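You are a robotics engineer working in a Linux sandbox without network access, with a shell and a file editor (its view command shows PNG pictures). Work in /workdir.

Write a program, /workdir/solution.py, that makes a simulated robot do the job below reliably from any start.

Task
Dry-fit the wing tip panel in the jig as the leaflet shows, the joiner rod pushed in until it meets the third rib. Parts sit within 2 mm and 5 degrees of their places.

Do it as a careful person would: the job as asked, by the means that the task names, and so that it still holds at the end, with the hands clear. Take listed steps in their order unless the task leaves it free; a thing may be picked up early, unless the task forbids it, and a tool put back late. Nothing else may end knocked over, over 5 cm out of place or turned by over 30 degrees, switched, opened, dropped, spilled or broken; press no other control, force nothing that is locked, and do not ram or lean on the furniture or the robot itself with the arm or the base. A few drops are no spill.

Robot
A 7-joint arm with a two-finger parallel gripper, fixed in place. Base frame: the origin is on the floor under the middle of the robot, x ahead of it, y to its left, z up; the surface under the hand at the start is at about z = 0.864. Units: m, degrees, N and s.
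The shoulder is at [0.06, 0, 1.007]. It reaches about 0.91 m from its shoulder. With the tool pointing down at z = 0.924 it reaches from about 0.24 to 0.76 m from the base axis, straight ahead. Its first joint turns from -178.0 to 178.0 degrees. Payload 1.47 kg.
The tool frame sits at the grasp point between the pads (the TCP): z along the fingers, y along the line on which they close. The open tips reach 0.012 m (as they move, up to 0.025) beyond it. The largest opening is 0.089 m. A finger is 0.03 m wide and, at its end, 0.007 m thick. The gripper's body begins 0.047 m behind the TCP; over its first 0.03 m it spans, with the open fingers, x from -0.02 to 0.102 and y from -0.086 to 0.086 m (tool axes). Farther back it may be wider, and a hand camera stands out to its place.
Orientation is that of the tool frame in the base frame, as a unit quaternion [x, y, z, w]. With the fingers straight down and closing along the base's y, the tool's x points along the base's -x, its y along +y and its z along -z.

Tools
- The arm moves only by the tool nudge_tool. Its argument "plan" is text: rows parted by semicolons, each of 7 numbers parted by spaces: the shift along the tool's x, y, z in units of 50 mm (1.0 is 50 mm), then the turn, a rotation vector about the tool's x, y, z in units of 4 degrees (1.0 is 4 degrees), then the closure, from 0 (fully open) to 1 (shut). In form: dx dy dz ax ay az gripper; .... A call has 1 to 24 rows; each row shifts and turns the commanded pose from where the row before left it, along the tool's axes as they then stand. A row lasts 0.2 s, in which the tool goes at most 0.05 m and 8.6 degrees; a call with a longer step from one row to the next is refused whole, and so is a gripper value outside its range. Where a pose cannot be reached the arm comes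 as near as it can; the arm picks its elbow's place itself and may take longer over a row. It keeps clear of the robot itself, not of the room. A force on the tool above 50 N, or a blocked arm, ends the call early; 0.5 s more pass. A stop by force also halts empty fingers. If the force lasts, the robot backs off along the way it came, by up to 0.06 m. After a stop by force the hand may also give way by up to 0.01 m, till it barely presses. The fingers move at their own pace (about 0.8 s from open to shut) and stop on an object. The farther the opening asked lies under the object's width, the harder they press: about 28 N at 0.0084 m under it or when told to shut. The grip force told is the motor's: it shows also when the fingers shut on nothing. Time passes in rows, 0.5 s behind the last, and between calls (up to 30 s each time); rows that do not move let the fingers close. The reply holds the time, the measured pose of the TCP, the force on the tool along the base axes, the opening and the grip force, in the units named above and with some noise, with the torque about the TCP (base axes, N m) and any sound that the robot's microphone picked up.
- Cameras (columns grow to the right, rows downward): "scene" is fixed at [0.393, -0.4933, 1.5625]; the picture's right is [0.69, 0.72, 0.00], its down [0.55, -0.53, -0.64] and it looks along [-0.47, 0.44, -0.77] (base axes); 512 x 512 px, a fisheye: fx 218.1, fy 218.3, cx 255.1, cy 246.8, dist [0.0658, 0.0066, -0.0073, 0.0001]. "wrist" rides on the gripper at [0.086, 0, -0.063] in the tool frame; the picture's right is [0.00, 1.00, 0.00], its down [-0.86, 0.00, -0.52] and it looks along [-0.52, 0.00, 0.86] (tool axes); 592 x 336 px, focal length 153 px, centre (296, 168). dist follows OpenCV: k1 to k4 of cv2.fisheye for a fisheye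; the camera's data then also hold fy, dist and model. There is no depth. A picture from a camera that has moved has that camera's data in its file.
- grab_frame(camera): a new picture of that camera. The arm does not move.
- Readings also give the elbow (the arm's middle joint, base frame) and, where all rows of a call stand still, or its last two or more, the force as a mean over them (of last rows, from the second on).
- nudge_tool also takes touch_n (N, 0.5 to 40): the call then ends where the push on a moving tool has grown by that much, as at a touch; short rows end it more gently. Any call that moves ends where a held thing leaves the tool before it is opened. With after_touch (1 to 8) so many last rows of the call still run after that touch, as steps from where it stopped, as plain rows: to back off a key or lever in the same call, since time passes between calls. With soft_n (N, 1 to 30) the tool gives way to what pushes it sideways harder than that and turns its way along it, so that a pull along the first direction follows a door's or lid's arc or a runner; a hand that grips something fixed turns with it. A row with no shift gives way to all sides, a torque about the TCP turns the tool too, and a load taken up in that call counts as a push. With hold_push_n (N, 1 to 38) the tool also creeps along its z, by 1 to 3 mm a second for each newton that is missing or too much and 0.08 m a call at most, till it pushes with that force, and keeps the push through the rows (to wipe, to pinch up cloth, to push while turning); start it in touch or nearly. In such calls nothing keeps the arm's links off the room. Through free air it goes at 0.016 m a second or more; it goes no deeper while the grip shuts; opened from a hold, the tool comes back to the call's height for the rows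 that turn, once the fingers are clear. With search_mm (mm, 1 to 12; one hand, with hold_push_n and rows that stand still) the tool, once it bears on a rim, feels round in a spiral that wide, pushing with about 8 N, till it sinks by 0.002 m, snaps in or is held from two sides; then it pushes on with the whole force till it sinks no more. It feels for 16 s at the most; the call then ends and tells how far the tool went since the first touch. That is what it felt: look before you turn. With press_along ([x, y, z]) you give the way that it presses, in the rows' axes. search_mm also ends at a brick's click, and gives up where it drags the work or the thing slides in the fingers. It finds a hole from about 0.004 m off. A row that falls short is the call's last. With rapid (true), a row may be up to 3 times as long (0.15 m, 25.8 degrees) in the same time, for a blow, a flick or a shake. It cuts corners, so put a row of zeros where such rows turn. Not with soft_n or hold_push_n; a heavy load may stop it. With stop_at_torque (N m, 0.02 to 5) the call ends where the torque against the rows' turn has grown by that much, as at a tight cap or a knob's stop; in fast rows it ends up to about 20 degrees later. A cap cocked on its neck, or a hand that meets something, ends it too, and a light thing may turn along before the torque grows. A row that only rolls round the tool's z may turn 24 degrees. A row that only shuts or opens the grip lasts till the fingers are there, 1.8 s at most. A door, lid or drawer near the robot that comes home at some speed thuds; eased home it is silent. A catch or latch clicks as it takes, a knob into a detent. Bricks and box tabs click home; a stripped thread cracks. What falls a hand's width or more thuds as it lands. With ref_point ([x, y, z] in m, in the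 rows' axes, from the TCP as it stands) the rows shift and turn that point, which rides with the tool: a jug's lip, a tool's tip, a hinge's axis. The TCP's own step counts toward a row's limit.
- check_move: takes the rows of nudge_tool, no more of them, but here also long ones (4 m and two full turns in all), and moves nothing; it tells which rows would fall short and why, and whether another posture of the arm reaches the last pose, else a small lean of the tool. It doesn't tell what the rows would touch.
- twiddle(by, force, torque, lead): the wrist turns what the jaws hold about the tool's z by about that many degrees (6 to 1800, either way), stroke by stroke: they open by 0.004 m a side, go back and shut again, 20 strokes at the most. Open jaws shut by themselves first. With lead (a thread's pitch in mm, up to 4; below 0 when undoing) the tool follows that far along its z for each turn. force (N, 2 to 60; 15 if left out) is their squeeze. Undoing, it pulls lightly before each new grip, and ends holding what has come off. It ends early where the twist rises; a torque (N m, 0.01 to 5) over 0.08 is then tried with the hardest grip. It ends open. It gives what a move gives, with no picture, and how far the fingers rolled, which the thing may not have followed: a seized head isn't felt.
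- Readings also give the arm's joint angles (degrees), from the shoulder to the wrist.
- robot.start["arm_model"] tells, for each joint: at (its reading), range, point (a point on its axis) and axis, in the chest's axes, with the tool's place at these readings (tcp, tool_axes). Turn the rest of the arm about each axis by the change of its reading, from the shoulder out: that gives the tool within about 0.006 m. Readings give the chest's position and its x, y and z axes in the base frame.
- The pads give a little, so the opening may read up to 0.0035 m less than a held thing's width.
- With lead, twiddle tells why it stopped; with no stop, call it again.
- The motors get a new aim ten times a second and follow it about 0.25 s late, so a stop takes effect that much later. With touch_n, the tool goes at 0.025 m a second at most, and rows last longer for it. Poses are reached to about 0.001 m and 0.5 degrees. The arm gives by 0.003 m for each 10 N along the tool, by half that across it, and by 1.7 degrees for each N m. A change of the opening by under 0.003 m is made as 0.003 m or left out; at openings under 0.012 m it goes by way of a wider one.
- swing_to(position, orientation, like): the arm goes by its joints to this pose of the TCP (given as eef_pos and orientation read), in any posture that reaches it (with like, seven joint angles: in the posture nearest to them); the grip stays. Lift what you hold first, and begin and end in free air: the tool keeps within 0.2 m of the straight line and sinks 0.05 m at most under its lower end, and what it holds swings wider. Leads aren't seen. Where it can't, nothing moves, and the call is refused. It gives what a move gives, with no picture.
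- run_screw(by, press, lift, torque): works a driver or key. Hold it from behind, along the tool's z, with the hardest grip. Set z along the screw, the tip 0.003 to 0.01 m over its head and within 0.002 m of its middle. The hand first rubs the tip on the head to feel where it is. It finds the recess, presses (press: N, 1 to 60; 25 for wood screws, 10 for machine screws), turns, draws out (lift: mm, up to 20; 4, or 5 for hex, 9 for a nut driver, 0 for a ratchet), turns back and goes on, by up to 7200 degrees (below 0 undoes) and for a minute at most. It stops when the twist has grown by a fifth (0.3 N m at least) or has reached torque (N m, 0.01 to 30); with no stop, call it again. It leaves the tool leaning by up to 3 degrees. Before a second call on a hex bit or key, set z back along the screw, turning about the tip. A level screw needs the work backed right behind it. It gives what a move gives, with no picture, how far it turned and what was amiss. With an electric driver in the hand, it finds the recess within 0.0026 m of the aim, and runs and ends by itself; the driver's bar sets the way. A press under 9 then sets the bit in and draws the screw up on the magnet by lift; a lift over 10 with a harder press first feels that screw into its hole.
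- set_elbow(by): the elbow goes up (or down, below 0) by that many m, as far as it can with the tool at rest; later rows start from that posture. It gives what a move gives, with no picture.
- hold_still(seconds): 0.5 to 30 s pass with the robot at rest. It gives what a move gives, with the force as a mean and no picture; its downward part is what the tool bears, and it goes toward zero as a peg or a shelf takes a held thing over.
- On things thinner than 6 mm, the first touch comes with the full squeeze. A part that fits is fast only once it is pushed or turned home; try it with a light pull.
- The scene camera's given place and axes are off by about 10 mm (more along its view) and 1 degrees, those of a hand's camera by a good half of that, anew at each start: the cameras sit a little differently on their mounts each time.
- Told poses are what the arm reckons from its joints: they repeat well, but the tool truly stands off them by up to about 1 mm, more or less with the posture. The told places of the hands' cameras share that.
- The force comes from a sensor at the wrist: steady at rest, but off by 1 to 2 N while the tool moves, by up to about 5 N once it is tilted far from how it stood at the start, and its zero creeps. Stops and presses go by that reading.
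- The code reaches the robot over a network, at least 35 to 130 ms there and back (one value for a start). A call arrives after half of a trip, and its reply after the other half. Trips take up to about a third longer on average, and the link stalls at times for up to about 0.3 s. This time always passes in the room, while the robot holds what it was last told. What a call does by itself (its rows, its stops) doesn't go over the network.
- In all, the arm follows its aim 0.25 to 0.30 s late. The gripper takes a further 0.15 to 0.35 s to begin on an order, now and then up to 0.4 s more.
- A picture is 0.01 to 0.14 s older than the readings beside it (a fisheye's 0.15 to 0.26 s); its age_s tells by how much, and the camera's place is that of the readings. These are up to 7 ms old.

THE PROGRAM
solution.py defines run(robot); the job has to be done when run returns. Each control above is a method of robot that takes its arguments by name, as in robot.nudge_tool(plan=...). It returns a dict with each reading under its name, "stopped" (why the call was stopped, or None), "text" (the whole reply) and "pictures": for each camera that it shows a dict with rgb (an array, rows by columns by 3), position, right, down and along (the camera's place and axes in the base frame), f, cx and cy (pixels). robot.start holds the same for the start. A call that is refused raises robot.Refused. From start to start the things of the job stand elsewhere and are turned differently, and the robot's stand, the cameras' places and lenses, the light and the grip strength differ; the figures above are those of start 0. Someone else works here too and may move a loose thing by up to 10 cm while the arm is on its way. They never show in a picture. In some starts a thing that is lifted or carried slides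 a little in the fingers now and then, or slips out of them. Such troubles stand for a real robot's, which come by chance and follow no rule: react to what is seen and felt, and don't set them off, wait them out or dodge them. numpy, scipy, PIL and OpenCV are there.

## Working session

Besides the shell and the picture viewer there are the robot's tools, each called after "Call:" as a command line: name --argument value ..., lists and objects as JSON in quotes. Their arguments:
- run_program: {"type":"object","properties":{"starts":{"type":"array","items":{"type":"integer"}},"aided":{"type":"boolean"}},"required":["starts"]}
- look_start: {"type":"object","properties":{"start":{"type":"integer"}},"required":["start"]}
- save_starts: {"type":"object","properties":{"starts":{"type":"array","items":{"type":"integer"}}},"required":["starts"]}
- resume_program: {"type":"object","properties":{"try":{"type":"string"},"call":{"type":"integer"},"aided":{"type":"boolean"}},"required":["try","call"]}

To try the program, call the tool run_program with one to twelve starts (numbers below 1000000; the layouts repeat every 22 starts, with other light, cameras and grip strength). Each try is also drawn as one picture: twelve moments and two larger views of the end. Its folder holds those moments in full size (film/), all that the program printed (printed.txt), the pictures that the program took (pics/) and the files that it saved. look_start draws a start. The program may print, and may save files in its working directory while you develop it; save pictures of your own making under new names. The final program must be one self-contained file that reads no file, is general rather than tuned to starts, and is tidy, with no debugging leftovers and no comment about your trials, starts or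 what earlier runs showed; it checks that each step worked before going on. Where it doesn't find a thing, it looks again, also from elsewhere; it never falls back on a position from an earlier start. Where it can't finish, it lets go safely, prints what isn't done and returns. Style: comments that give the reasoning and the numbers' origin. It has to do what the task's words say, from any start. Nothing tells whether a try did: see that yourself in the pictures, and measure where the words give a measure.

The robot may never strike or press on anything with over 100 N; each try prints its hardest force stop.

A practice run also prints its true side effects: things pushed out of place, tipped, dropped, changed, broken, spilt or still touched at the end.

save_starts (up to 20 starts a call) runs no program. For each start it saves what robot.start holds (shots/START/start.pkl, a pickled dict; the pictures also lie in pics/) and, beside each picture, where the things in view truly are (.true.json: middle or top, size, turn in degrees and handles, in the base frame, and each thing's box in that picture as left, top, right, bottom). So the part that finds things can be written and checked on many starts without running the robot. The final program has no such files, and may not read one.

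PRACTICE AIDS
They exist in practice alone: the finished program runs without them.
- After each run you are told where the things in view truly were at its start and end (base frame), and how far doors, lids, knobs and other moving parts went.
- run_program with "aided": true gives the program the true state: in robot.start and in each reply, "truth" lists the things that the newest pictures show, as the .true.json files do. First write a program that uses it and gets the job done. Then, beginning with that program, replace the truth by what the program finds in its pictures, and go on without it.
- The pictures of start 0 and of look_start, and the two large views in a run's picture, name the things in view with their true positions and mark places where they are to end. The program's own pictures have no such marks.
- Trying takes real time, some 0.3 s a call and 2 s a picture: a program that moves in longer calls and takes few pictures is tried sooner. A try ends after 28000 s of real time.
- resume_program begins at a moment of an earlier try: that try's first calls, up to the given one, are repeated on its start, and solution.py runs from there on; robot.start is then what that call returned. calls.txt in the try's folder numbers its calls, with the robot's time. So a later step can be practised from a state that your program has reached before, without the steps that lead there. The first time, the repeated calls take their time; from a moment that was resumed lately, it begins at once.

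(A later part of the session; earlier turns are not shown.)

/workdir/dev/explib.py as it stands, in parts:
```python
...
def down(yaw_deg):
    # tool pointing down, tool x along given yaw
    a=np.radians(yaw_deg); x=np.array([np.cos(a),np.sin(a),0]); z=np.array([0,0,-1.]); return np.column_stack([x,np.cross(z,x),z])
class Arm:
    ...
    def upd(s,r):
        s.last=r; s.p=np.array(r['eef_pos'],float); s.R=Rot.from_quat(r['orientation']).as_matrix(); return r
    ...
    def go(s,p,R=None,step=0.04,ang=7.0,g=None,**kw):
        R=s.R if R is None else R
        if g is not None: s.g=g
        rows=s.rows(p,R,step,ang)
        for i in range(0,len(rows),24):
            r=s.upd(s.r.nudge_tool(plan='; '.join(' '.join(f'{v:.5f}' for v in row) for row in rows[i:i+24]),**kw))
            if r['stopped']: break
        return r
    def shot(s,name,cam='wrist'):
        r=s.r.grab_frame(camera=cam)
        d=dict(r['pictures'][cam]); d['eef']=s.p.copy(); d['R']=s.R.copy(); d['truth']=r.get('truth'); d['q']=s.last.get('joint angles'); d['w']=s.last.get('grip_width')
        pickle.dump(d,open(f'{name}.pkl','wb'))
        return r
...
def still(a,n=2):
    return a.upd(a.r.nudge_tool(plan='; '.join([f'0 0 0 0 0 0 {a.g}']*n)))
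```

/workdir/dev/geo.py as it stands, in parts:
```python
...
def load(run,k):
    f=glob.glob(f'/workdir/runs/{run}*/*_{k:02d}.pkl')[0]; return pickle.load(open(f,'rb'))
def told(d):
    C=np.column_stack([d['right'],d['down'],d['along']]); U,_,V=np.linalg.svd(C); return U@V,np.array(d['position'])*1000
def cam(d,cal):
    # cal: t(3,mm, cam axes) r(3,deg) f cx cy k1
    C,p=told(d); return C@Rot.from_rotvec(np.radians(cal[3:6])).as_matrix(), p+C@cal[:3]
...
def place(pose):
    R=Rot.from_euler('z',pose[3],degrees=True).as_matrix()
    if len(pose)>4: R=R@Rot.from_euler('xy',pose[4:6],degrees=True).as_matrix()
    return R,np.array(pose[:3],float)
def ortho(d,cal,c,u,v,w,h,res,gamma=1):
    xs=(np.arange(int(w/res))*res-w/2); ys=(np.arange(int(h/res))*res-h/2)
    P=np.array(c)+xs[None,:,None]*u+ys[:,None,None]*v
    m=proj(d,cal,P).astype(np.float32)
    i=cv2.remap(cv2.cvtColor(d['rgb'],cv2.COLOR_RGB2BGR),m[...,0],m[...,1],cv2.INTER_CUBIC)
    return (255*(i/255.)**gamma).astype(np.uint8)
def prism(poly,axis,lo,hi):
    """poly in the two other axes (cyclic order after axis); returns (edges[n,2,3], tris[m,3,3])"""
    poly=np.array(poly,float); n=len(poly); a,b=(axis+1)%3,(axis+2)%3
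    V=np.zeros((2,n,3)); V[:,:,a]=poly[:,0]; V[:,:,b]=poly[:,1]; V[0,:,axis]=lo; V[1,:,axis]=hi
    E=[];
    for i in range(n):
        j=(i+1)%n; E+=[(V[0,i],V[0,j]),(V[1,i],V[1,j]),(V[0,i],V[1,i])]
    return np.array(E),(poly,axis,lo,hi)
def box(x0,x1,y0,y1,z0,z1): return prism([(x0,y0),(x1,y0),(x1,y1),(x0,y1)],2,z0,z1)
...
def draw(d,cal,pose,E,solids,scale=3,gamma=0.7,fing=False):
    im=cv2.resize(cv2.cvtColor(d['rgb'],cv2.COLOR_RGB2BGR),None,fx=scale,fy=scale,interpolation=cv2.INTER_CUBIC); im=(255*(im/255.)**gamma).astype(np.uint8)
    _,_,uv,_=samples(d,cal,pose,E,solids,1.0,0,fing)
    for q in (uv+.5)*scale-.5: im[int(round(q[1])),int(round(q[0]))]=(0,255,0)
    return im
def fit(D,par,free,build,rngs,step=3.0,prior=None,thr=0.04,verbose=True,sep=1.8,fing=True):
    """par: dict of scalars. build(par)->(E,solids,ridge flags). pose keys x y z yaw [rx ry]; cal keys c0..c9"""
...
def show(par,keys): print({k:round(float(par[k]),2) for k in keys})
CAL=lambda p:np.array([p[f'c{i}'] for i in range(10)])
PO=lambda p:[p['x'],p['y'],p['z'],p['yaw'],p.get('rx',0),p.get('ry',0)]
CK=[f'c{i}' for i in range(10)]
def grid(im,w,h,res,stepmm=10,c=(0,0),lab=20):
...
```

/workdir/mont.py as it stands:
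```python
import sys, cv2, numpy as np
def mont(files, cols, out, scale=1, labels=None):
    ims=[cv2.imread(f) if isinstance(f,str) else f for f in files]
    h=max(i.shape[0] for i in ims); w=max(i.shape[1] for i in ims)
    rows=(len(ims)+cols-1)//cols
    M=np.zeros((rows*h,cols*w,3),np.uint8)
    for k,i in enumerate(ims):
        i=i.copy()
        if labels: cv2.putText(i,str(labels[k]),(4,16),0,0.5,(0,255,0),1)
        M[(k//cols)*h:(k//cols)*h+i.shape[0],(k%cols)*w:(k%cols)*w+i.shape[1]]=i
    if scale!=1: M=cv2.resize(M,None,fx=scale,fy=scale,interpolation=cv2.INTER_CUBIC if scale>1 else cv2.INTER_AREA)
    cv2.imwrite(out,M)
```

View /workdir/v/a.png

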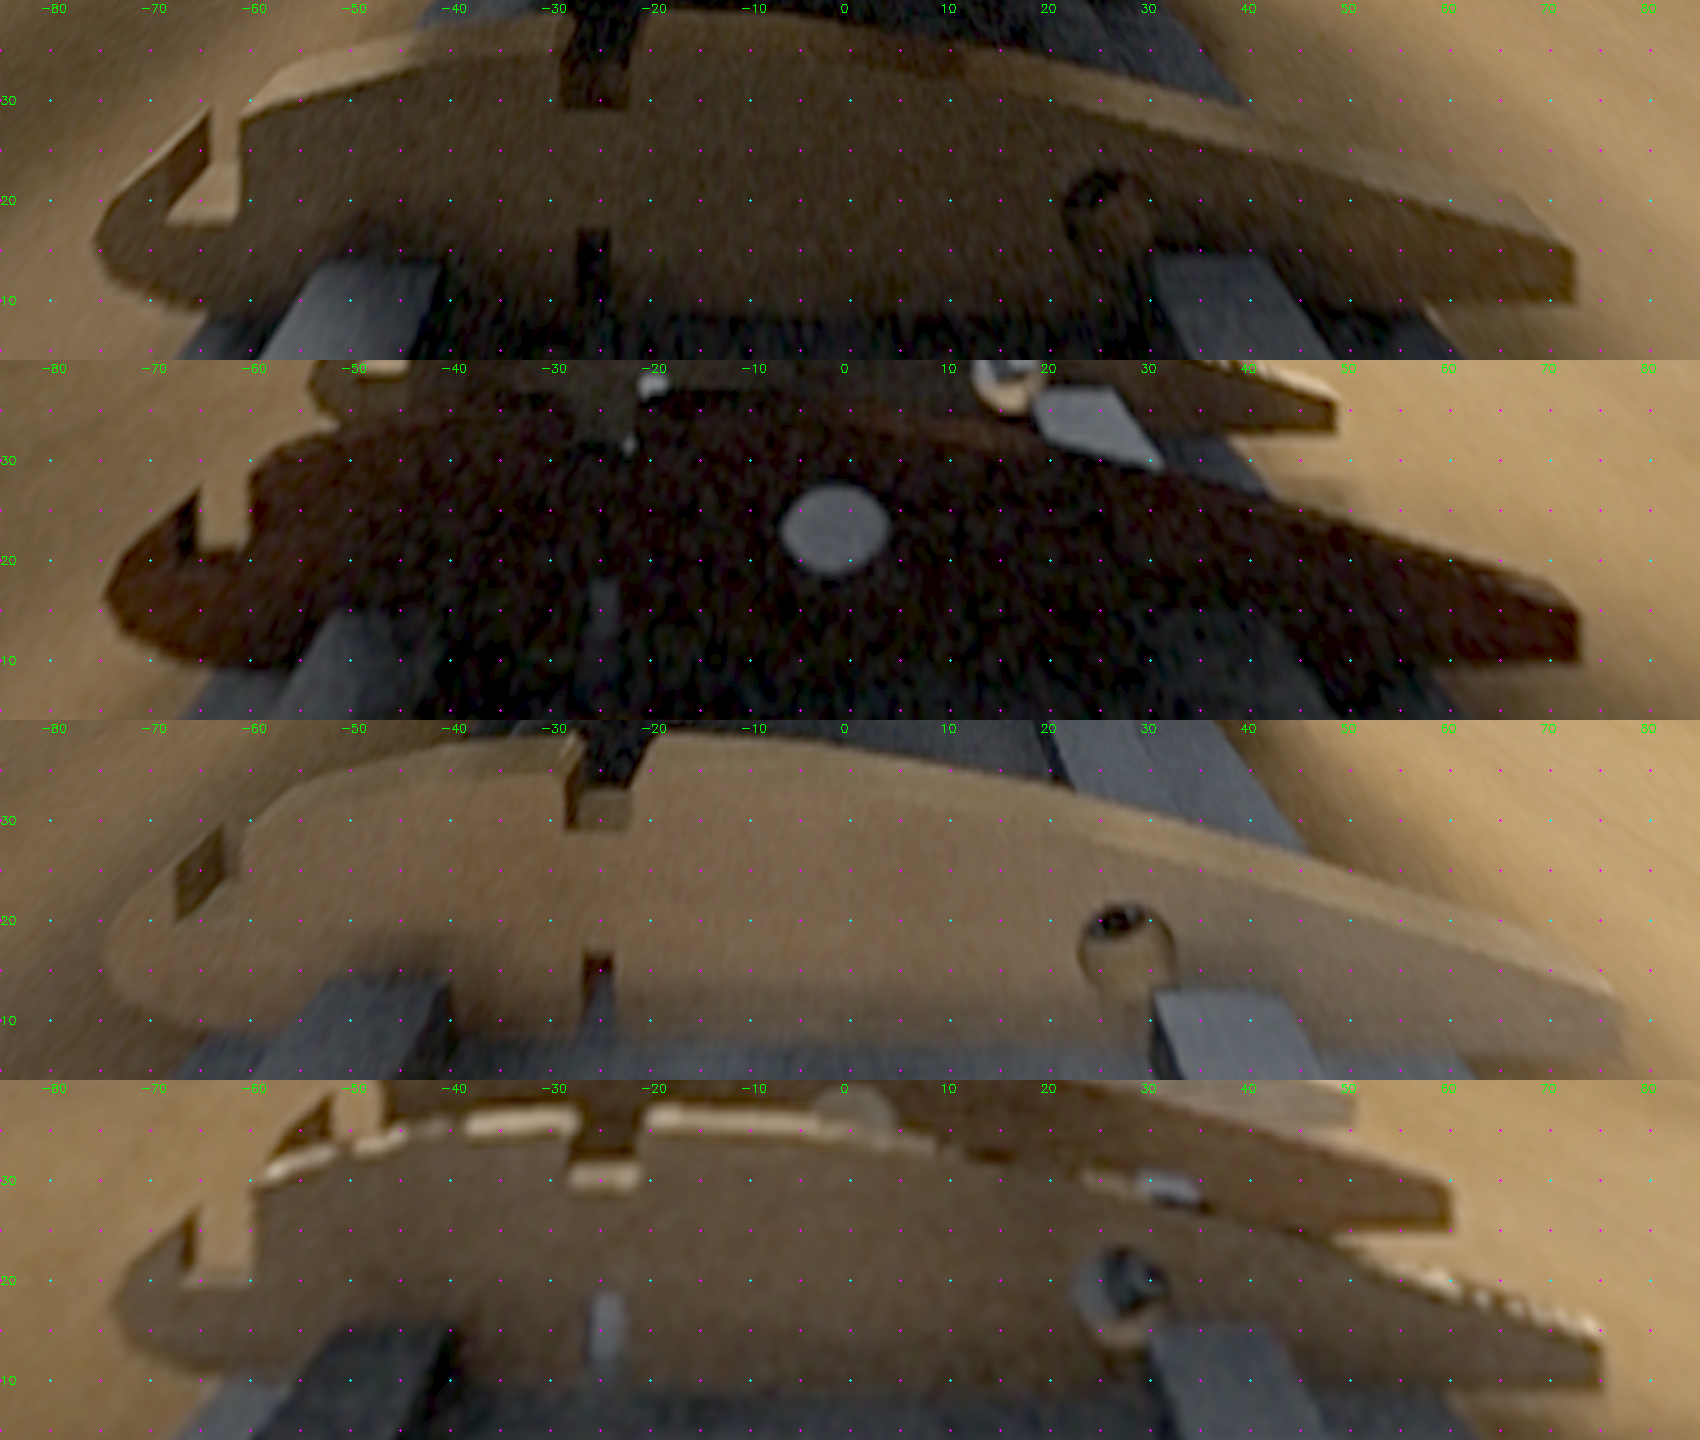

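View /workdir/v/b.png

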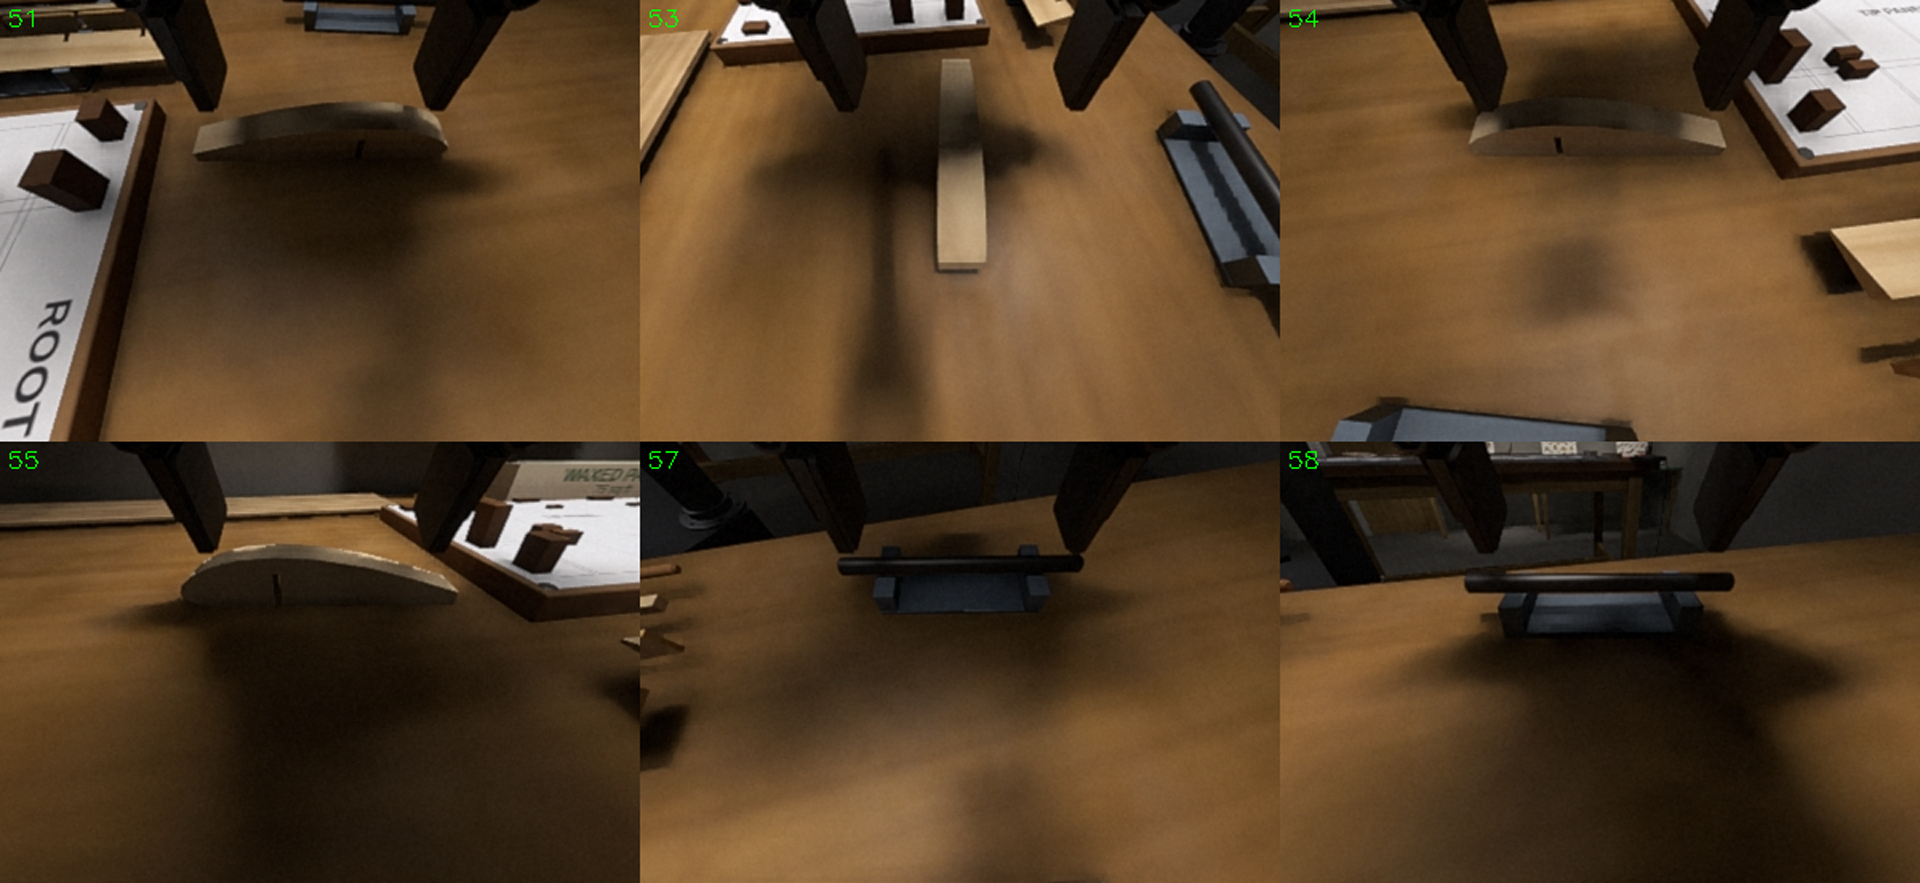

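```bash
cd /workdir/dev; python3 -c "
import json,numpy as np
L={}
for s in range(40):
    T=L.setdefault(s%22,{})
    for c in ('scene','wrist'):
        for t in json.load(open(f'../shots/{s}/pics/000_{c}.true.json'))['things']:
            T[(t['name'],tuple(t['centre']))]=t
for s,T in L.items():
    ribs=[t for t in T.values() if t['name'].endswith(' rib')]
    a=np.radians(ribs[0]['yaw']); u=np.array([np.cos(a),np.sin(a),0]); v=np.array([-u[1],u[0],0])
    ribs.sort(key=lambda t:u@t['centre']); c=np.mean([t['centre'] for t in ribs],0)
    sp=[t for t in T.values() if t['name']=='slotted main spar'][0]; a=np.radians(sp['yaw']); U=np.array([np.cos(a),np.sin(a),0]); V=np.array([-U[1],U[0],0])
    st=[(t['name'].split()[-1],round(1000*U@(np.array(t['centre'])-sp['centre'])),round(1000*V@(np.array(t['centre'])-sp['centre'])),int(t['yaw']-sp['yaw'])) for t in T.values() if t['name'] in('notched trailing edge','leading edge dowel','square top spar')]
    b=[t for t in T.values() if t['name']=='slotted tip block'][0]; d=np.array(b['centre'][:2])-[0.06,0]
    print(s,''.join(t['name'][0] for t in ribs),set(t['yaw'] for t in ribs),[round(1000*v@(t['centre']-c)) for t in ribs],st,'blk r',round(np.hypot(*d),3),'rel',round((b['yaw']+90-np.degrees(np.arctan2(d[1],d[0]))+180)%360-180))
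"
cat >> geo.py <<'E'
def adjust(d,cal,corr):
    """copy of view d with its told pose shifted by corr (mm, deg about the camera, base axes)"""
    C,p=told(d); C=Rot.from_rotvec(np.radians(corr[3:])).as_matrix()@C; e=dict(d); e.update(position=(p+corr[:3])/1000,right=C[:,0],down=C[:,1],along=C[:,2]); return e
def refit_views(D,par,build,rngs=(2,1.5),sp=0.4,sr=0.15,**kw):
    out=[]
    for d in D:
        d0=d.get('orig',d); q=dict(par); q.setdefault('rx',0); q.setdefault('ry',0)
        pr={f'c{i}':(sp if i<3 else sr)*2 for i in range(6)}
        q=fit([d],q,CK[:6],build,rngs,prior=pr,verbose=False,**kw)
        C1,p1=cam(d,CAL(q)); cal=CAL(par); C=C1@Rot.from_rotvec(np.radians(cal[3:6])).as_matrix().T; p=p1-C@cal[:3]
        e=dict(d); e.update(position=p/1000,right=C[:,0],down=C[:,1],along=C[:,2]); out.append(e)
    return out
def moved(s,R,t):
    return s[0]@R.T+t
E
cat > p2.py <<'E'
from geo import *
D=[load('006',k) for k in range(42,51)]
par={k:v for k,v in pickle.load(open('j3.pkl','rb')).items() if k in CK}
par.update(x=441.2,y=224.2,z=872.5,yaw=-27,rx=0,ry=0)
TY=[-55,-47,-38,-10,0,15,30,45,60]; TZ=[22.5,25,26.5,26.8,25.5,23,19.5,15,10]
G=dict(ny=-75,nz=8,n1=12,n2=15.5,n3=20,na=-68,nb=-61,nf=10,sa=-28.4,sb=-21.6,sf=21,s1=27,s2=27,ty=75,tz=5,ba=-26.8,bb=-23.2,bf=9,b1=0,b2=1.5,b3=4.5,th=1.5,
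   hy=-1,hz=13.5,hr=5.6,oy=27,oz=10,orr=4.6,pitch=28,hx=90,hy0=-62.5,hy1=62.5,hc=0,a0=-53,a1=-41,a2=31,a3=43,ah=7,hb=-8,hu=0)
G.update({f't{i}':z for i,z in enumerate(TZ)}); G.update({f'dx{i}':0 for i in range(6)}); G.update({f'dy{i}':0 for i in range(6)})
par.update(G)
def ribpoly(p):
    T=[(y,p[f't{i}']) for i,y in enumerate(TY)]
    return np.array([(p['ny'],p['nz']),(-72.5,p['n1']),(p['na'],p['n2']),(p['na'],p['nf']),(p['nb'],p['nf']),(p['nb'],p['n3'])]+T[:3]+[(p['sa'],p['s1']),(p['sa'],p['sf']),(p['sb'],p['sf']),(p['sb'],p['s2'])]+T[3:]+
      [(p['ty'],p['tz']),(p['ty'],0),(p['bb'],0),(p['bb'],p['bf']),(p['ba'],p['bf']),(p['ba'],0),(-57,p['b1']),(-66,p['b2']),(-72.5,p['b3'])])
def sharp(E,poly,lim=25):
    a=np.roll(poly,-1,0)-poly; an=np.arctan2(a[:,1],a[:,0]); t=np.abs((an-np.roll(an,1)+np.pi)%(2*np.pi)-np.pi); return t>np.radians(lim)
KEEP=None
def build(p):
    global KEEP
    poly=ribpoly(p); E=[];S=[]
    if KEEP is None: KEEP=np.c_[np.ones((len(poly),2),bool),sharp(None,poly,40)].ravel()
    for i,kind in enumerate('oboobo'):
        x=(i-2.5)*p['pitch']+p[f'dx{i}']; e,s=prism(poly+[p[f'dy{i}'],0],0,x-p['th'],x+p['th']); E.append(e[KEEP]); S.append(s)
        cy,cz,r=(p['hy'],p['hz'],p['hr']) if kind=='b' else (p['oy'],p['oz'],p['orr'])
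        an=np.arange(12)*np.pi/6; e,_=prism(np.c_[cy+p[f'dy{i}']+r*1.02*np.cos(an),cz+r*1.02*np.sin(an)],0,x-p['th'],x+p['th']); E.append(e.reshape(-1,3,2,3)[:,:2].reshape(-1,2,3))
    for b in (box(p['hc']-p['hx'],p['hc']+p['hx'],p['hy0'],p['hy1'],p['hb'],p['hu']),box(p['hc']-p['hx'],p['hc']+p['hx'],p['a0'],p['a1'],p['hu'],p['ah']),box(p['hc']-p['hx'],p['hc']+p['hx'],p['a2'],p['a3'],p['hu'],p['ah'])):
        E.append(b[0]); S.append(b[1])
    E=np.vstack(E); return E,S,np.zeros(len(E),bool)
if __name__=='__main__':
    kw=dict(thr=0.03,step=2.5)
    par=fit(D,par,['x','y','z','yaw'],build,[4,3],**kw); show(par,['x','y','z','yaw'])
    pr={k:1.5 for k in G}; pr.update({f'dx{i}':.5 for i in range(6)}); pr.update({f'dy{i}':.5 for i in range(6)})
    for it in range(3):
        D=refit_views(D,par,build,**kw)
        par=fit(D,par,['x','y','z','yaw']+list(G),build,[3,2] if it==0 else [1.5],prior=pr,**kw)
    show(par,['x','y','z','yaw']+list(G)); pickle.dump((par,D),open('p2.pkl','wb'))
    E,S,_=build(par)
    mont([draw(D[k],CAL(par),PO(par),E,S,3,0.5)[::-1,::-1][200:900,400:1400] for k in (5,8)],2,'../v/a.png')
E
time python3 p2.py
```

```text
0 oboobo {-72.0} [0, 0, 0, 0, 0, 0] [('edge', 0, 34, 0), ('dowel', -1, -47, 0), ('spar', 0, -24, 0)] blk r 0.747 rel 130
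1 oboooobboo {-30.0} [0, 0, 0, 1, 0, 0, 0, -1, 0, -1] [('edge', 0, 34, 0), ('dowel', 0, -47, 0), ('spar', 0, -24, 0)] blk r 0.793 rel 39
2 oobboobo {-36.0} [0, 0, 0, -1, 0, 1, 0, 0] [('edge', 1, 34, 0), ('dowel', 0, -47, 0), ('spar', 0, -24, 0)] blk r 0.724 rel 170
3 oobooobo {-27.0} [0, -1, 0, 0, 0, 0, 0, 1] [('edge', 0, 33, 0), ('dowel', 0, -48, 0), ('spar', 0, -25, 0), ('edge', 0, 34, 0)] blk r 0.669 rel -145
4 oboobo {-29.0} [-1, 0, 0, 0, 0, 1] [('edge', 0, 33, 0), ('dowel', 0, -47, 0), ('spar', 1, -25, 0)] blk r 0.674 rel -31
5 oboobo {-65.0} [0, 1, 0, 0, 0, -1] [('edge', 1, 33, 0), ('dowel', -1, -48, 0), ('spar', 0, -24, 0)] blk r 0.71 rel -159
6 oboobo {-48.0} [0, 1, 0, 0, 0, -1] [('edge', 0, 34, 0), ('dowel', 0, -47, 0), ('spar', 1, -24, 0)] blk r 0.758 rel 4
7 oboobo {-54.0} [0, 0, 0, 0, 0, 0] [('edge', 1, 34, 0), ('dowel', 0, -47, 0), ('spar', 0, -24, 0)] blk r 0.731 rel 115
8 oboobo {-56.0} [0, 0, 0, 0, 0, 0] [('edge', 0, 34, 0), ('dowel', 0, -47, 0), ('spar', 0, -23, 0)] blk r 0.777 rel 130
9 oboobo {-27.0} [0, 0, 0, 0, 0, 0] [('edge', -1, 33, 0), ('dowel', -1, -48, 0), ('spar', 0, -24, 0)] blk r 0.771 rel -99
10 oboobo {-80.0} [0, 0, 0, 0, 0, 0] [('edge', 0, 33, 0), ('dowel', 0, -48, 0), ('spar', 0, -24, 0)] blk r 0.77 rel -97
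11 oboobo {-68.0} [0, 0, 0, 0, 0, 0] [('edge', 0, 33, 0), ('dowel', 0, -47, 0), ('spar', 0, -25, 0)] blk r 0.723 rel -53
12 oboobo {-64.0} [0, 0, 0, 0, 0, -1] [('edge', -1, 34, 0), ('dowel', 0, -48, 0), ('spar', 0, -24, 0)] blk r 0.731 rel 174
13 oboobo {-57.0} [-1, 0, 0, 1, 0, 0] [('edge', 0, 35, 0), ('dowel', -1, -47, 0), ('spar', 0, -23, 0)] blk r 0.765 rel 38
14 obooobbo {-16.0} [1, 0, 0, 0, 0, 0, -1, 0] [('edge', 0, 34, 0), ('dowel', 1, -47, 0), ('spar', 0, -24, 0), ('dowel', 0, -48, 0)] blk r 0.696 rel -95
15 oboobo {-61.0} [0, 0, 0, 0, 0, 0] [('edge', 1, 34, 0), ('dowel', 0, -47, 0), ('spar', 0, -23, 0)] blk r 0.719 rel -114
16 oboobo {-48.0} [0, 0, 0, 0, 0, 0] [('edge', 0, 34, 0), ('dowel', 0, -47, 0), ('spar', 1, -24, 0)] blk r 0.707 rel 88
17 oboobo {-44.0} [1, 0, 0, 0, -1, 0] [('edge', 0, 34, 0), ('dowel', -1, -48, 0), ('spar', 0, -24, 0)] blk r 0.782 rel 114
18 oboobo {-77.0} [0, 0, 0, 0, 0, 1] [('edge', 0, 34, 0), ('dowel', 0, -47, 0), ('spar', 0, -23, 0)] blk r 0.709 rel 40
19 oboobo {-64.0} [0, 0, 0, 0, 0, 0] [('edge', 0, 33, 0), ('dowel', -1, -48, 0), ('spar', 0, -24, 0)] blk r 0.756 rel 109
20 oboobo {-12.0} [0, 0, 0, 0, 0, 0] [('edge', 1, 34, 0), ('dowel', 1, -47, 0), ('spar', 0, -24, 0)] blk r 0.768 rel -1
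21 oboobo {-59.0} [0, 0, 0, 0, 0, 0] [('edge', 0, 34, 0), ('dowel', -1, -47, 0), ('spar', 0, -24, 0)] blk r 0.653 rel -168
4 4382 mad 0.7565844409271976
3 4262 mad 0.5526234495169474
{'x': 439.78, 'y': 222.07, 'z': 872.32, 'yaw': -26.64}
3 4261 mad 0.2722467081286022
2 4329 mad 0.2463794794623348
1.5 4244 mad 0.20558221320278913
1.5 4278 mad 0.19834177273074624
{'x': 440.63, 'y': 223.8, 'z': 872.27, 'yaw': -26.64, 'ny': -74.47, 'nz': 9.11, 'n1': 14.37, 'n2': 15.72, 'n3': 21.36, 'na': -64.17, 'nb': -60.08, 'nf': 11.32, 'sa': -28.07, 'sb': -22.01, 'sf': 21.21, 's1': 26.94, 's2': 27.04, 'ty': 74.66, 'tz': 5.06, 'ba': -27.66, 'bb': -26.31, 'bf': 8.97, 'b1': 1.05, 'b2': 2.1, 'b3': 4.96, 'th': 1.63, 'hy': -0.9, 'hz': 14.73, 'hr': 4.32, 'oy': 27.09, 'oz': 9.69, 'orr': 4.85, 'pitch': 28.0, 'hx': 89.86, 'hy0': -65.22, 'hy1': 60.09, 'hc': 0.03, 'a0': -51.59, 'a1': -41.79, 'a2': 29.03, 'a3': 41.12, 'ah': 7.13, 'hb': -7.74, 'hu': -0.93, 't0': 22.94, 't1': 25.02, 't2': 26.52, 't3': 26.62, 't4': 25.31, 't5': 22.67, 't6': 18.91, 't7': 14.67, 't8': 9.86, 'dx0': 0.02, 'dx1': 0.02, 'dx2': 0.01, 'dx3': -0.05, 'dx4': -0.05, 'dx5': 0.07, 'dy0': 0.06, 'dy1': -0.19, 'dy2': 0.22, 'dy3': 0.01, 'dy4': -0.16, 'dy5': 0.15}
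real	0m13.698s
user	0m15.865s
sys	0m0.384s
```

View /workdir/v/a.png

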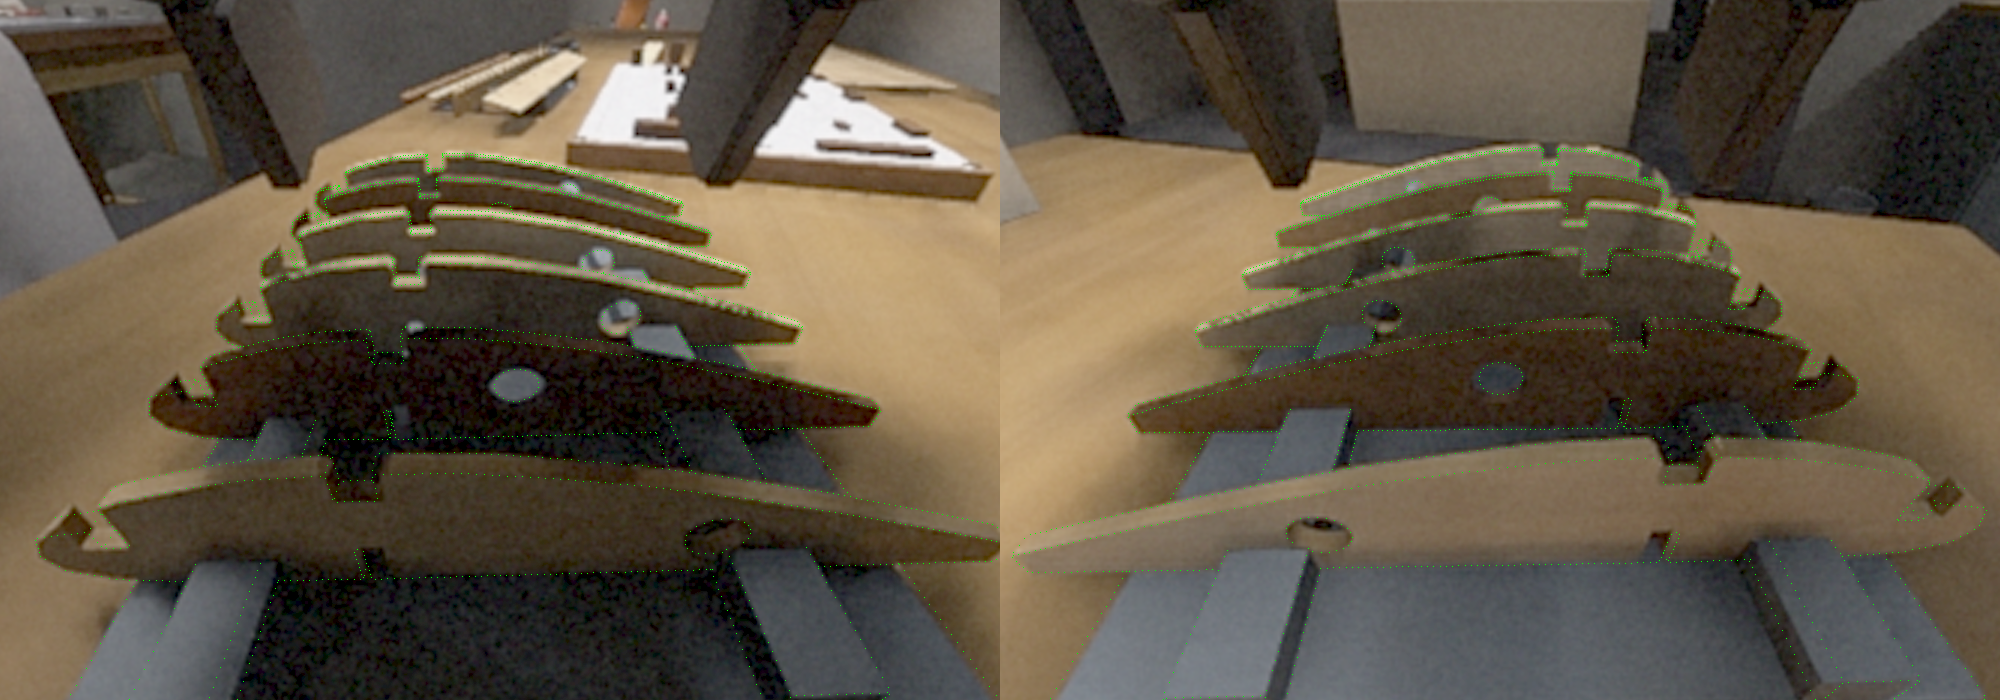

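```bash
cd /workdir/dev; cat > p3.py <<'E'
from geo import *
par,D=pickle.load(open('p2.pkl','rb')); cal=CAL(par); R,t=place(PO(par))
def V(k,i,side,cy,w=26,h=32,res=0.08):
    x=(i-2.5)*28+side*1.5
    im=ortho(D[k-42],cal,t+R@[x,cy+par[f'dy{i}'],14],R[:,1],-R[:,2],w,h,res,1).astype(float)
    im=cv2.GaussianBlur(im,(0,0),2); lo,hi=np.percentile(im,[0.5,97]); im=(255*np.clip((im-lo)/(hi-lo),0,1)**0.7).astype(np.uint8)
    return grid(im,w,h,res,2,(cy,14),4)
rows=[np.hstack([V(47,5,1,-65),V(47,5,1,-25),V(50,0,-1,-65),V(50,0,-1,-25),V(49,0,-1,-65),V(49,0,-1,-25)]),
      np.hstack([V(47,4,1,-65),V(47,4,1,-25),V(47,4,1,0),V(50,1,-1,-65),V(50,1,-1,-25),V(50,1,-1,0)])]
cv2.imwrite('../v/a.png',np.vstack(rows))
E
python3 p3.py
```

```text
(no output)
```

View /workdir/v/a.png

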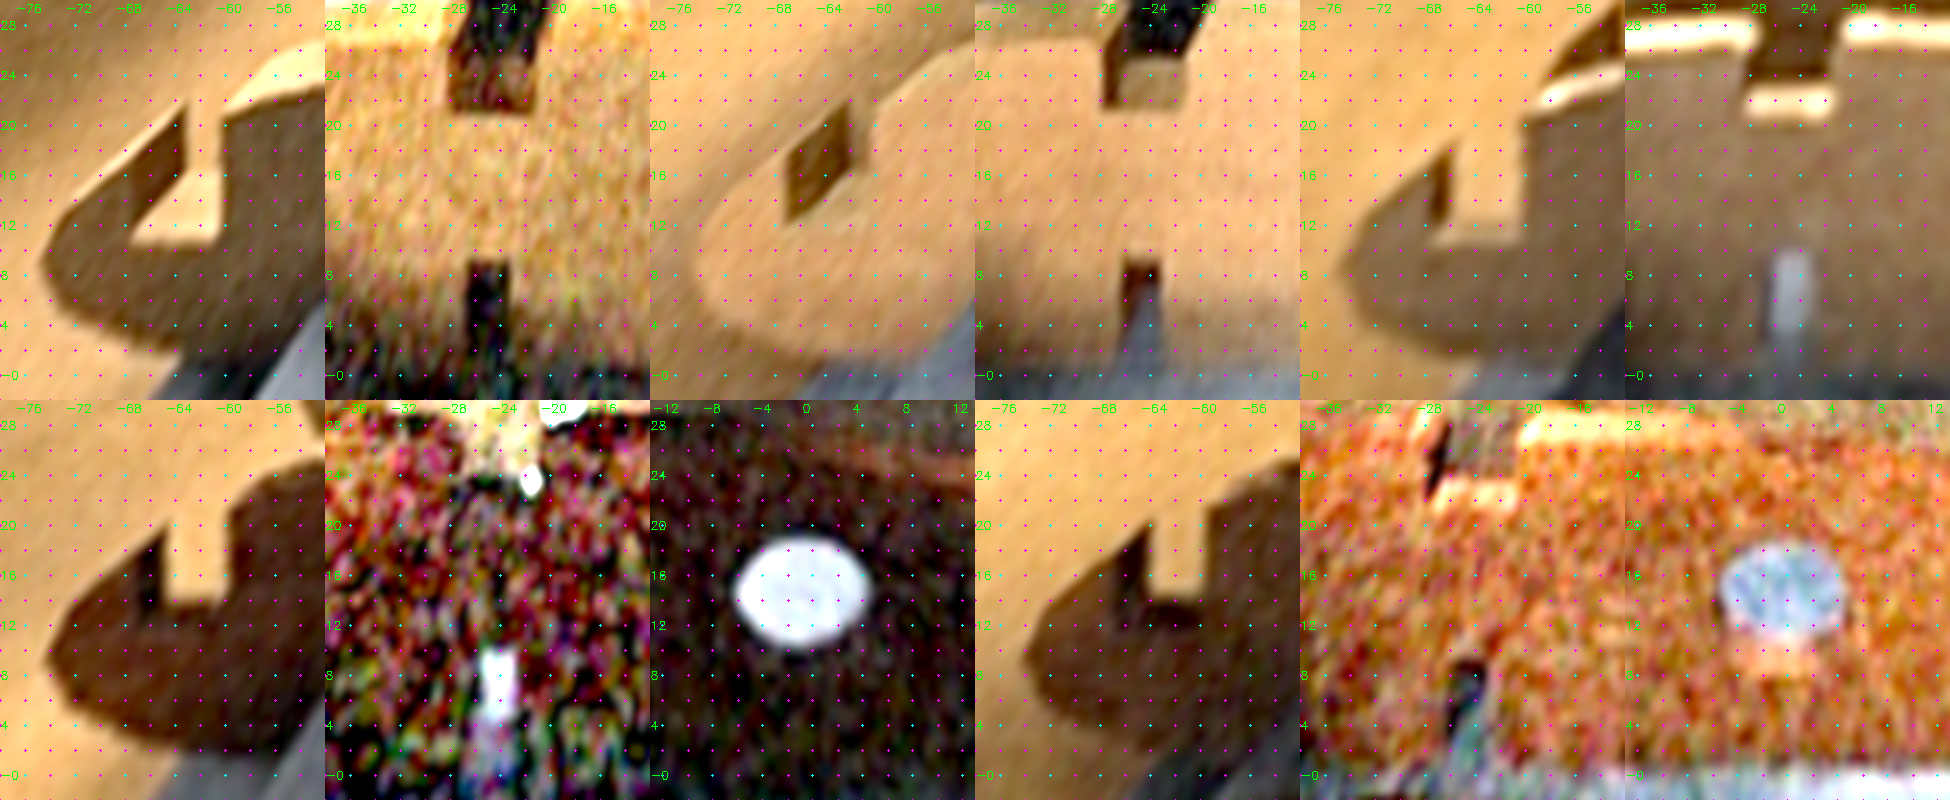

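```bash
cd /workdir/dev; cat > p4.py <<'E'
from geo import *
D=[load('006',k) for k in range(30,42)]
par={k:v for k,v in pickle.load(open('j3.pkl','rb')).items() if k in CK}
par.update(x=116,y=417,z=875.5,yaw=-47,rx=0,ry=0)
G=dict(L=147.5,th=1.5,h=18,sw=1.8,sd=9,ex=0,ey0=20.7,ey1=46.7,ez=7,eh0=8,eh1=1,nw=1.8,nd=6,tx=0,ty=-24,tz=5,tw=3,tl=136.5,by0=-54,by1=50,bx=80,bz=-11,bt=-8,cx0=68,cx1=80,cz=6.9)
par.update(G)
X=np.arange(6)*50-125.
def build(p):
    S=[]
    poly=[(0,-p['L'])]+[(p['h'],-p['L'])]+[q for x in X for q in ((p['h'],x-p['sw']),(p['sd'],x-p['sw']),(p['sd'],x+p['sw']),(p['h'],x+p['sw']))]+[(p['h'],p['L']),(0,p['L'])]
    S.append(prism(poly,1,-p['th'],p['th']))
    poly=[(p['ex']-p['L'],p['ey1']),(p['ex']-p['L'],p['ey0'])]+[q for x in X+p['ex'] for q in ((x-p['nw'],p['ey0']),(x-p['nw'],p['ey0']+p['nd']),(x+p['nw'],p['ey0']+p['nd']),(x+p['nw'],p['ey0']))]+[(p['ex']+p['L'],p['ey0']),(p['ex']+p['L'],p['ey1'])]
    e,_=prism(poly,2,0,1); e[...,2]=p['ez']+e[...,2]*(p['eh0']+(p['eh1']-p['eh0'])*(e[...,1]-p['ey0'])/(p['ey1']-p['ey0']))
    S.append((e,prism([(p['ey0'],p['ez']),(p['ey1'],p['ez']),(p['ey1'],p['ez']+p['eh1']),(p['ey0'],p['ez']+p['eh0'])],0,p['ex']-p['L'],p['ex']+p['L'])[1]))
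    S.append(box(p['tx']-p['tl'],p['tx']+p['tl'],p['ty']-p['tw'],p['ty']+p['tw'],p['tz'],p['tz']+2*p['tw']))
    S.append(box(-p['bx'],p['bx'],p['by0'],p['by1'],p['bz'],p['bt']))
    for s in (1,-1): S.append(box(*sorted((s*p['cx0'],s*p['cx1'])),p['by0'],p['by1'],p['bt'],p['cz']))
    E=np.vstack([s[0] for s in S]); return E,[s[1] for s in S],np.zeros(len(E),bool)
if __name__=='__main__':
    kw=dict(thr=0.03,step=2.5)
    par=fit(D,par,['x','y','z','yaw'],build,[4,3],**kw); show(par,['x','y','z','yaw'])
    pr={k:1.5 for k in G}
    for it in range(3):
        D=refit_views(D,par,build,**kw)
        par=fit(D,par,['x','y','z','yaw']+list(G),build,[3,2] if it==0 else [1.5],prior=pr,**kw)
    show(par,['x','y','z','yaw']+list(G)); pickle.dump((par,D),open('p4.pkl','wb'))
    E,S,_=build(par); cal=CAL(par); R,t=place(PO(par))
    a=np.hstack([draw(D[k],cal,PO(par),E,S,3,0.6)[::-1,::-1][250:850,x:x+1000] for k,x in ((0,100),(7,400))])
    def V(k,c,u,v,w,h,res,cc):
        im=ortho(D[k],cal,t+R@c,R@u,R@v,w,h,res,0.7); return grid(im,w,h,res,2,cc,10)
    b=np.hstack([V(0,[-110,35,13],[1,0,0],[0,-1,0],100,30,.1,(-110,35)),V(1,[-110,1.5,10],[1,0,0],[0,0,-1],100,30,.1,(-110,10))])
    c=np.hstack([V(7,[147.5,0,5],[0,1,0],[0,0,-1],125,40,.125,(0,5)),V(7,[80,0,5],[0,1,0],[0,0,-1],125,40,.125,(0,5))])
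    cv2.imwrite('../v/a.png',np.vstack([a,b,c]))
E
time python3 p4.py
```

```text
4 7101 mad 0.8836563174804462
3 7092 mad 0.7486326515845224
{'x': 115.39, 'y': 416.08, 'z': 875.1, 'yaw': -46.51}
3 6942 mad 0.2608283468927894
2 7293 mad 0.24202647236085773
1.5 7212 mad 0.20294078632659293
1.5 7203 mad 0.19758505050313596
{'x': 115.41, 'y': 416.02, 'z': 875.96, 'yaw': -46.51, 'L': 147.24, 'th': 1.7, 'h': 17.34, 'sw': 1.25, 'sd': 8.72, 'ex': -0.05, 'ey0': 20.59, 'ey1': 46.82, 'ez': 6.36, 'eh0': 7.57, 'eh1': 0.82, 'nw': 1.75, 'nd': 7.6, 'tx': -0.03, 'ty': -23.92, 'tz': 3.77, 'tw': 3.26, 'tl': 135.85, 'by0': -54.09, 'by1': 49.7, 'bx': 79.44, 'bz': -11.88, 'bt': -9.3, 'cx0': 69.64, 'cx1': 80.03, 'cz': 5.7}
real	0m8.828s
user	0m10.389s
sys	0m0.284s
```

View /workdir/v/a.png

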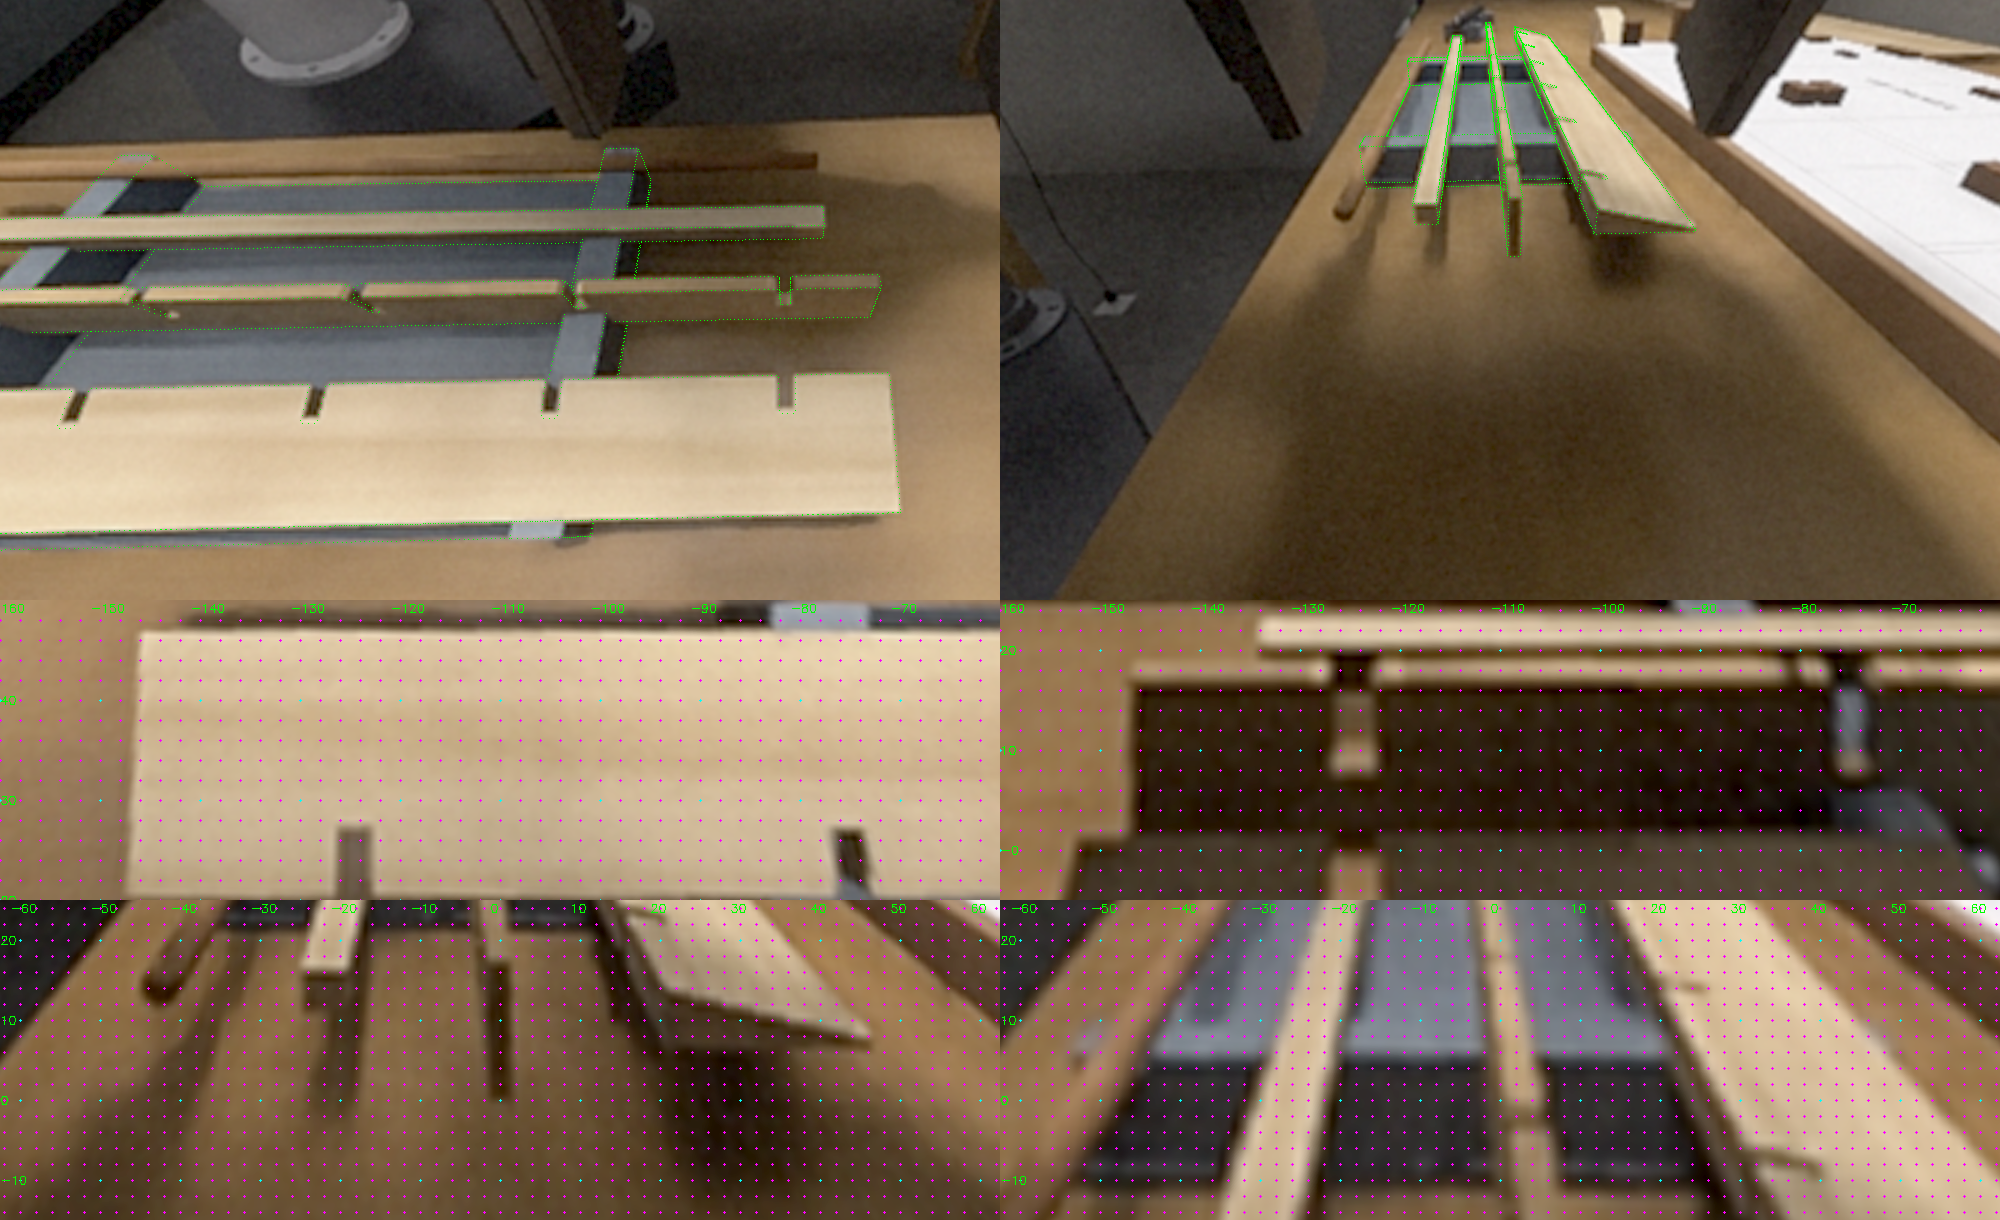

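```bash
cd /workdir; cat dev/explib.py > solution.py; cat >> solution.py <<'E'
def run(robot):
    a=Arm(robot); np.set_printoptions(precision=2,suppress=True)
    r=a.upd(robot.swing_to(position=[0.25,0.4,1.15],orientation=list(Rot.from_matrix(down(45)).as_quat()),like=[60,-10,0,70,0,80,15]))
    def fr(c,yaw):
        u=np.array([np.cos(np.radians(yaw)),np.sin(np.radians(yaw)),0]); v=np.array([-u[1],u[0],0]); return lambda x,y,z:np.array([c[0],c[1],z])+u*x+v*y
    J=fr([0.2674,0.5229],-44.94)
    N=lambda plan,**k:a.upd(robot.nudge_tool(plan=plan,**k))
    a.go(J(50,10,0)*0+J(0.05,0.01,0.93),down(-44.94)); still(a)
    k=0
    for g in (0,0.3,0.5,0.6,0.7,0.75,0.8,0.85,0.9,0.95,1.0):
        a.g=g; t=a.last['t']; r=N(f'0 0 0 0 0 0 {g}'); print('g',g,r['grip_width'],r['grasp_force'],round(r['t']-t,1),end=' | '); a.shot(f'g_{k:02d}'); k+=1
        if g in (0,0.6,0.7,0.85,1.0):
            r=N('; '.join([f'0 0 0.1 0 0 0 {g}']*10),touch_n=3); z1=r['eef_pos'][2]; f1=r['contact_force']; st=r['stopped']; r=still(a,3); print('touch',z1,f1,r['eef_pos'][2],r['contact_force'],st if g==0 else '')
            a.go(J(0.05,0.01,0.93),down(-44.94))
    print()
    def camp():
        d=robot.grab_frame(camera='wrist')['pictures']['wrist']; return np.array(d['position'])*1000,np.column_stack([d['right'],d['down'],d['along']])
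    p0,C0=camp()
    for step in ([0,0,0,0,0,0],[.1,0,0,0,0,0],[.1,0,0,0,0,0],[-.2,0,0,0,0,0],[0,.2,0,0,0,0],[0,-.2,0,0,0,0],[0,0,0,0,0,.1],[0,0,0,0,0,-.1],[5,5,-20,0,0,0],[0,0,0,0,0,0],[-5,-5,20,0,0,0],[0,0,0,0,0,0]):
        r=N(' '.join(str(v) for v in list(np.array(step[:3])/50)+list(np.array(step[3:])/4)+[1]))
        p,C=camp(); print(step,a.R.T@(p-p0),np.degrees(a.R.T@Rot.from_matrix(C@C0.T).as_rotvec()),a.R.T@(a.p*1000-p0),r['contact_force'])
    for dz,tn in ((0.02,1.0),(0.02,2.0),(0.01,1.0),(0.005,1.0)):
        a.go(J(0.05,0.01,0.91),down(-44.94)); r=N('; '.join([f'0 0 {dz} 0 0 0 1']*24),touch_n=tn);print(dz,tn,r['eef_pos'][2],r['contact_force'],r['stopped']); r=still(a,3); print('   ',r['eef_pos'][2],r['contact_force'],r['torque'])
    print(r['text'])
    a.go(J(0.05,0.01,0.96))
E
```

```text
(no output)
```

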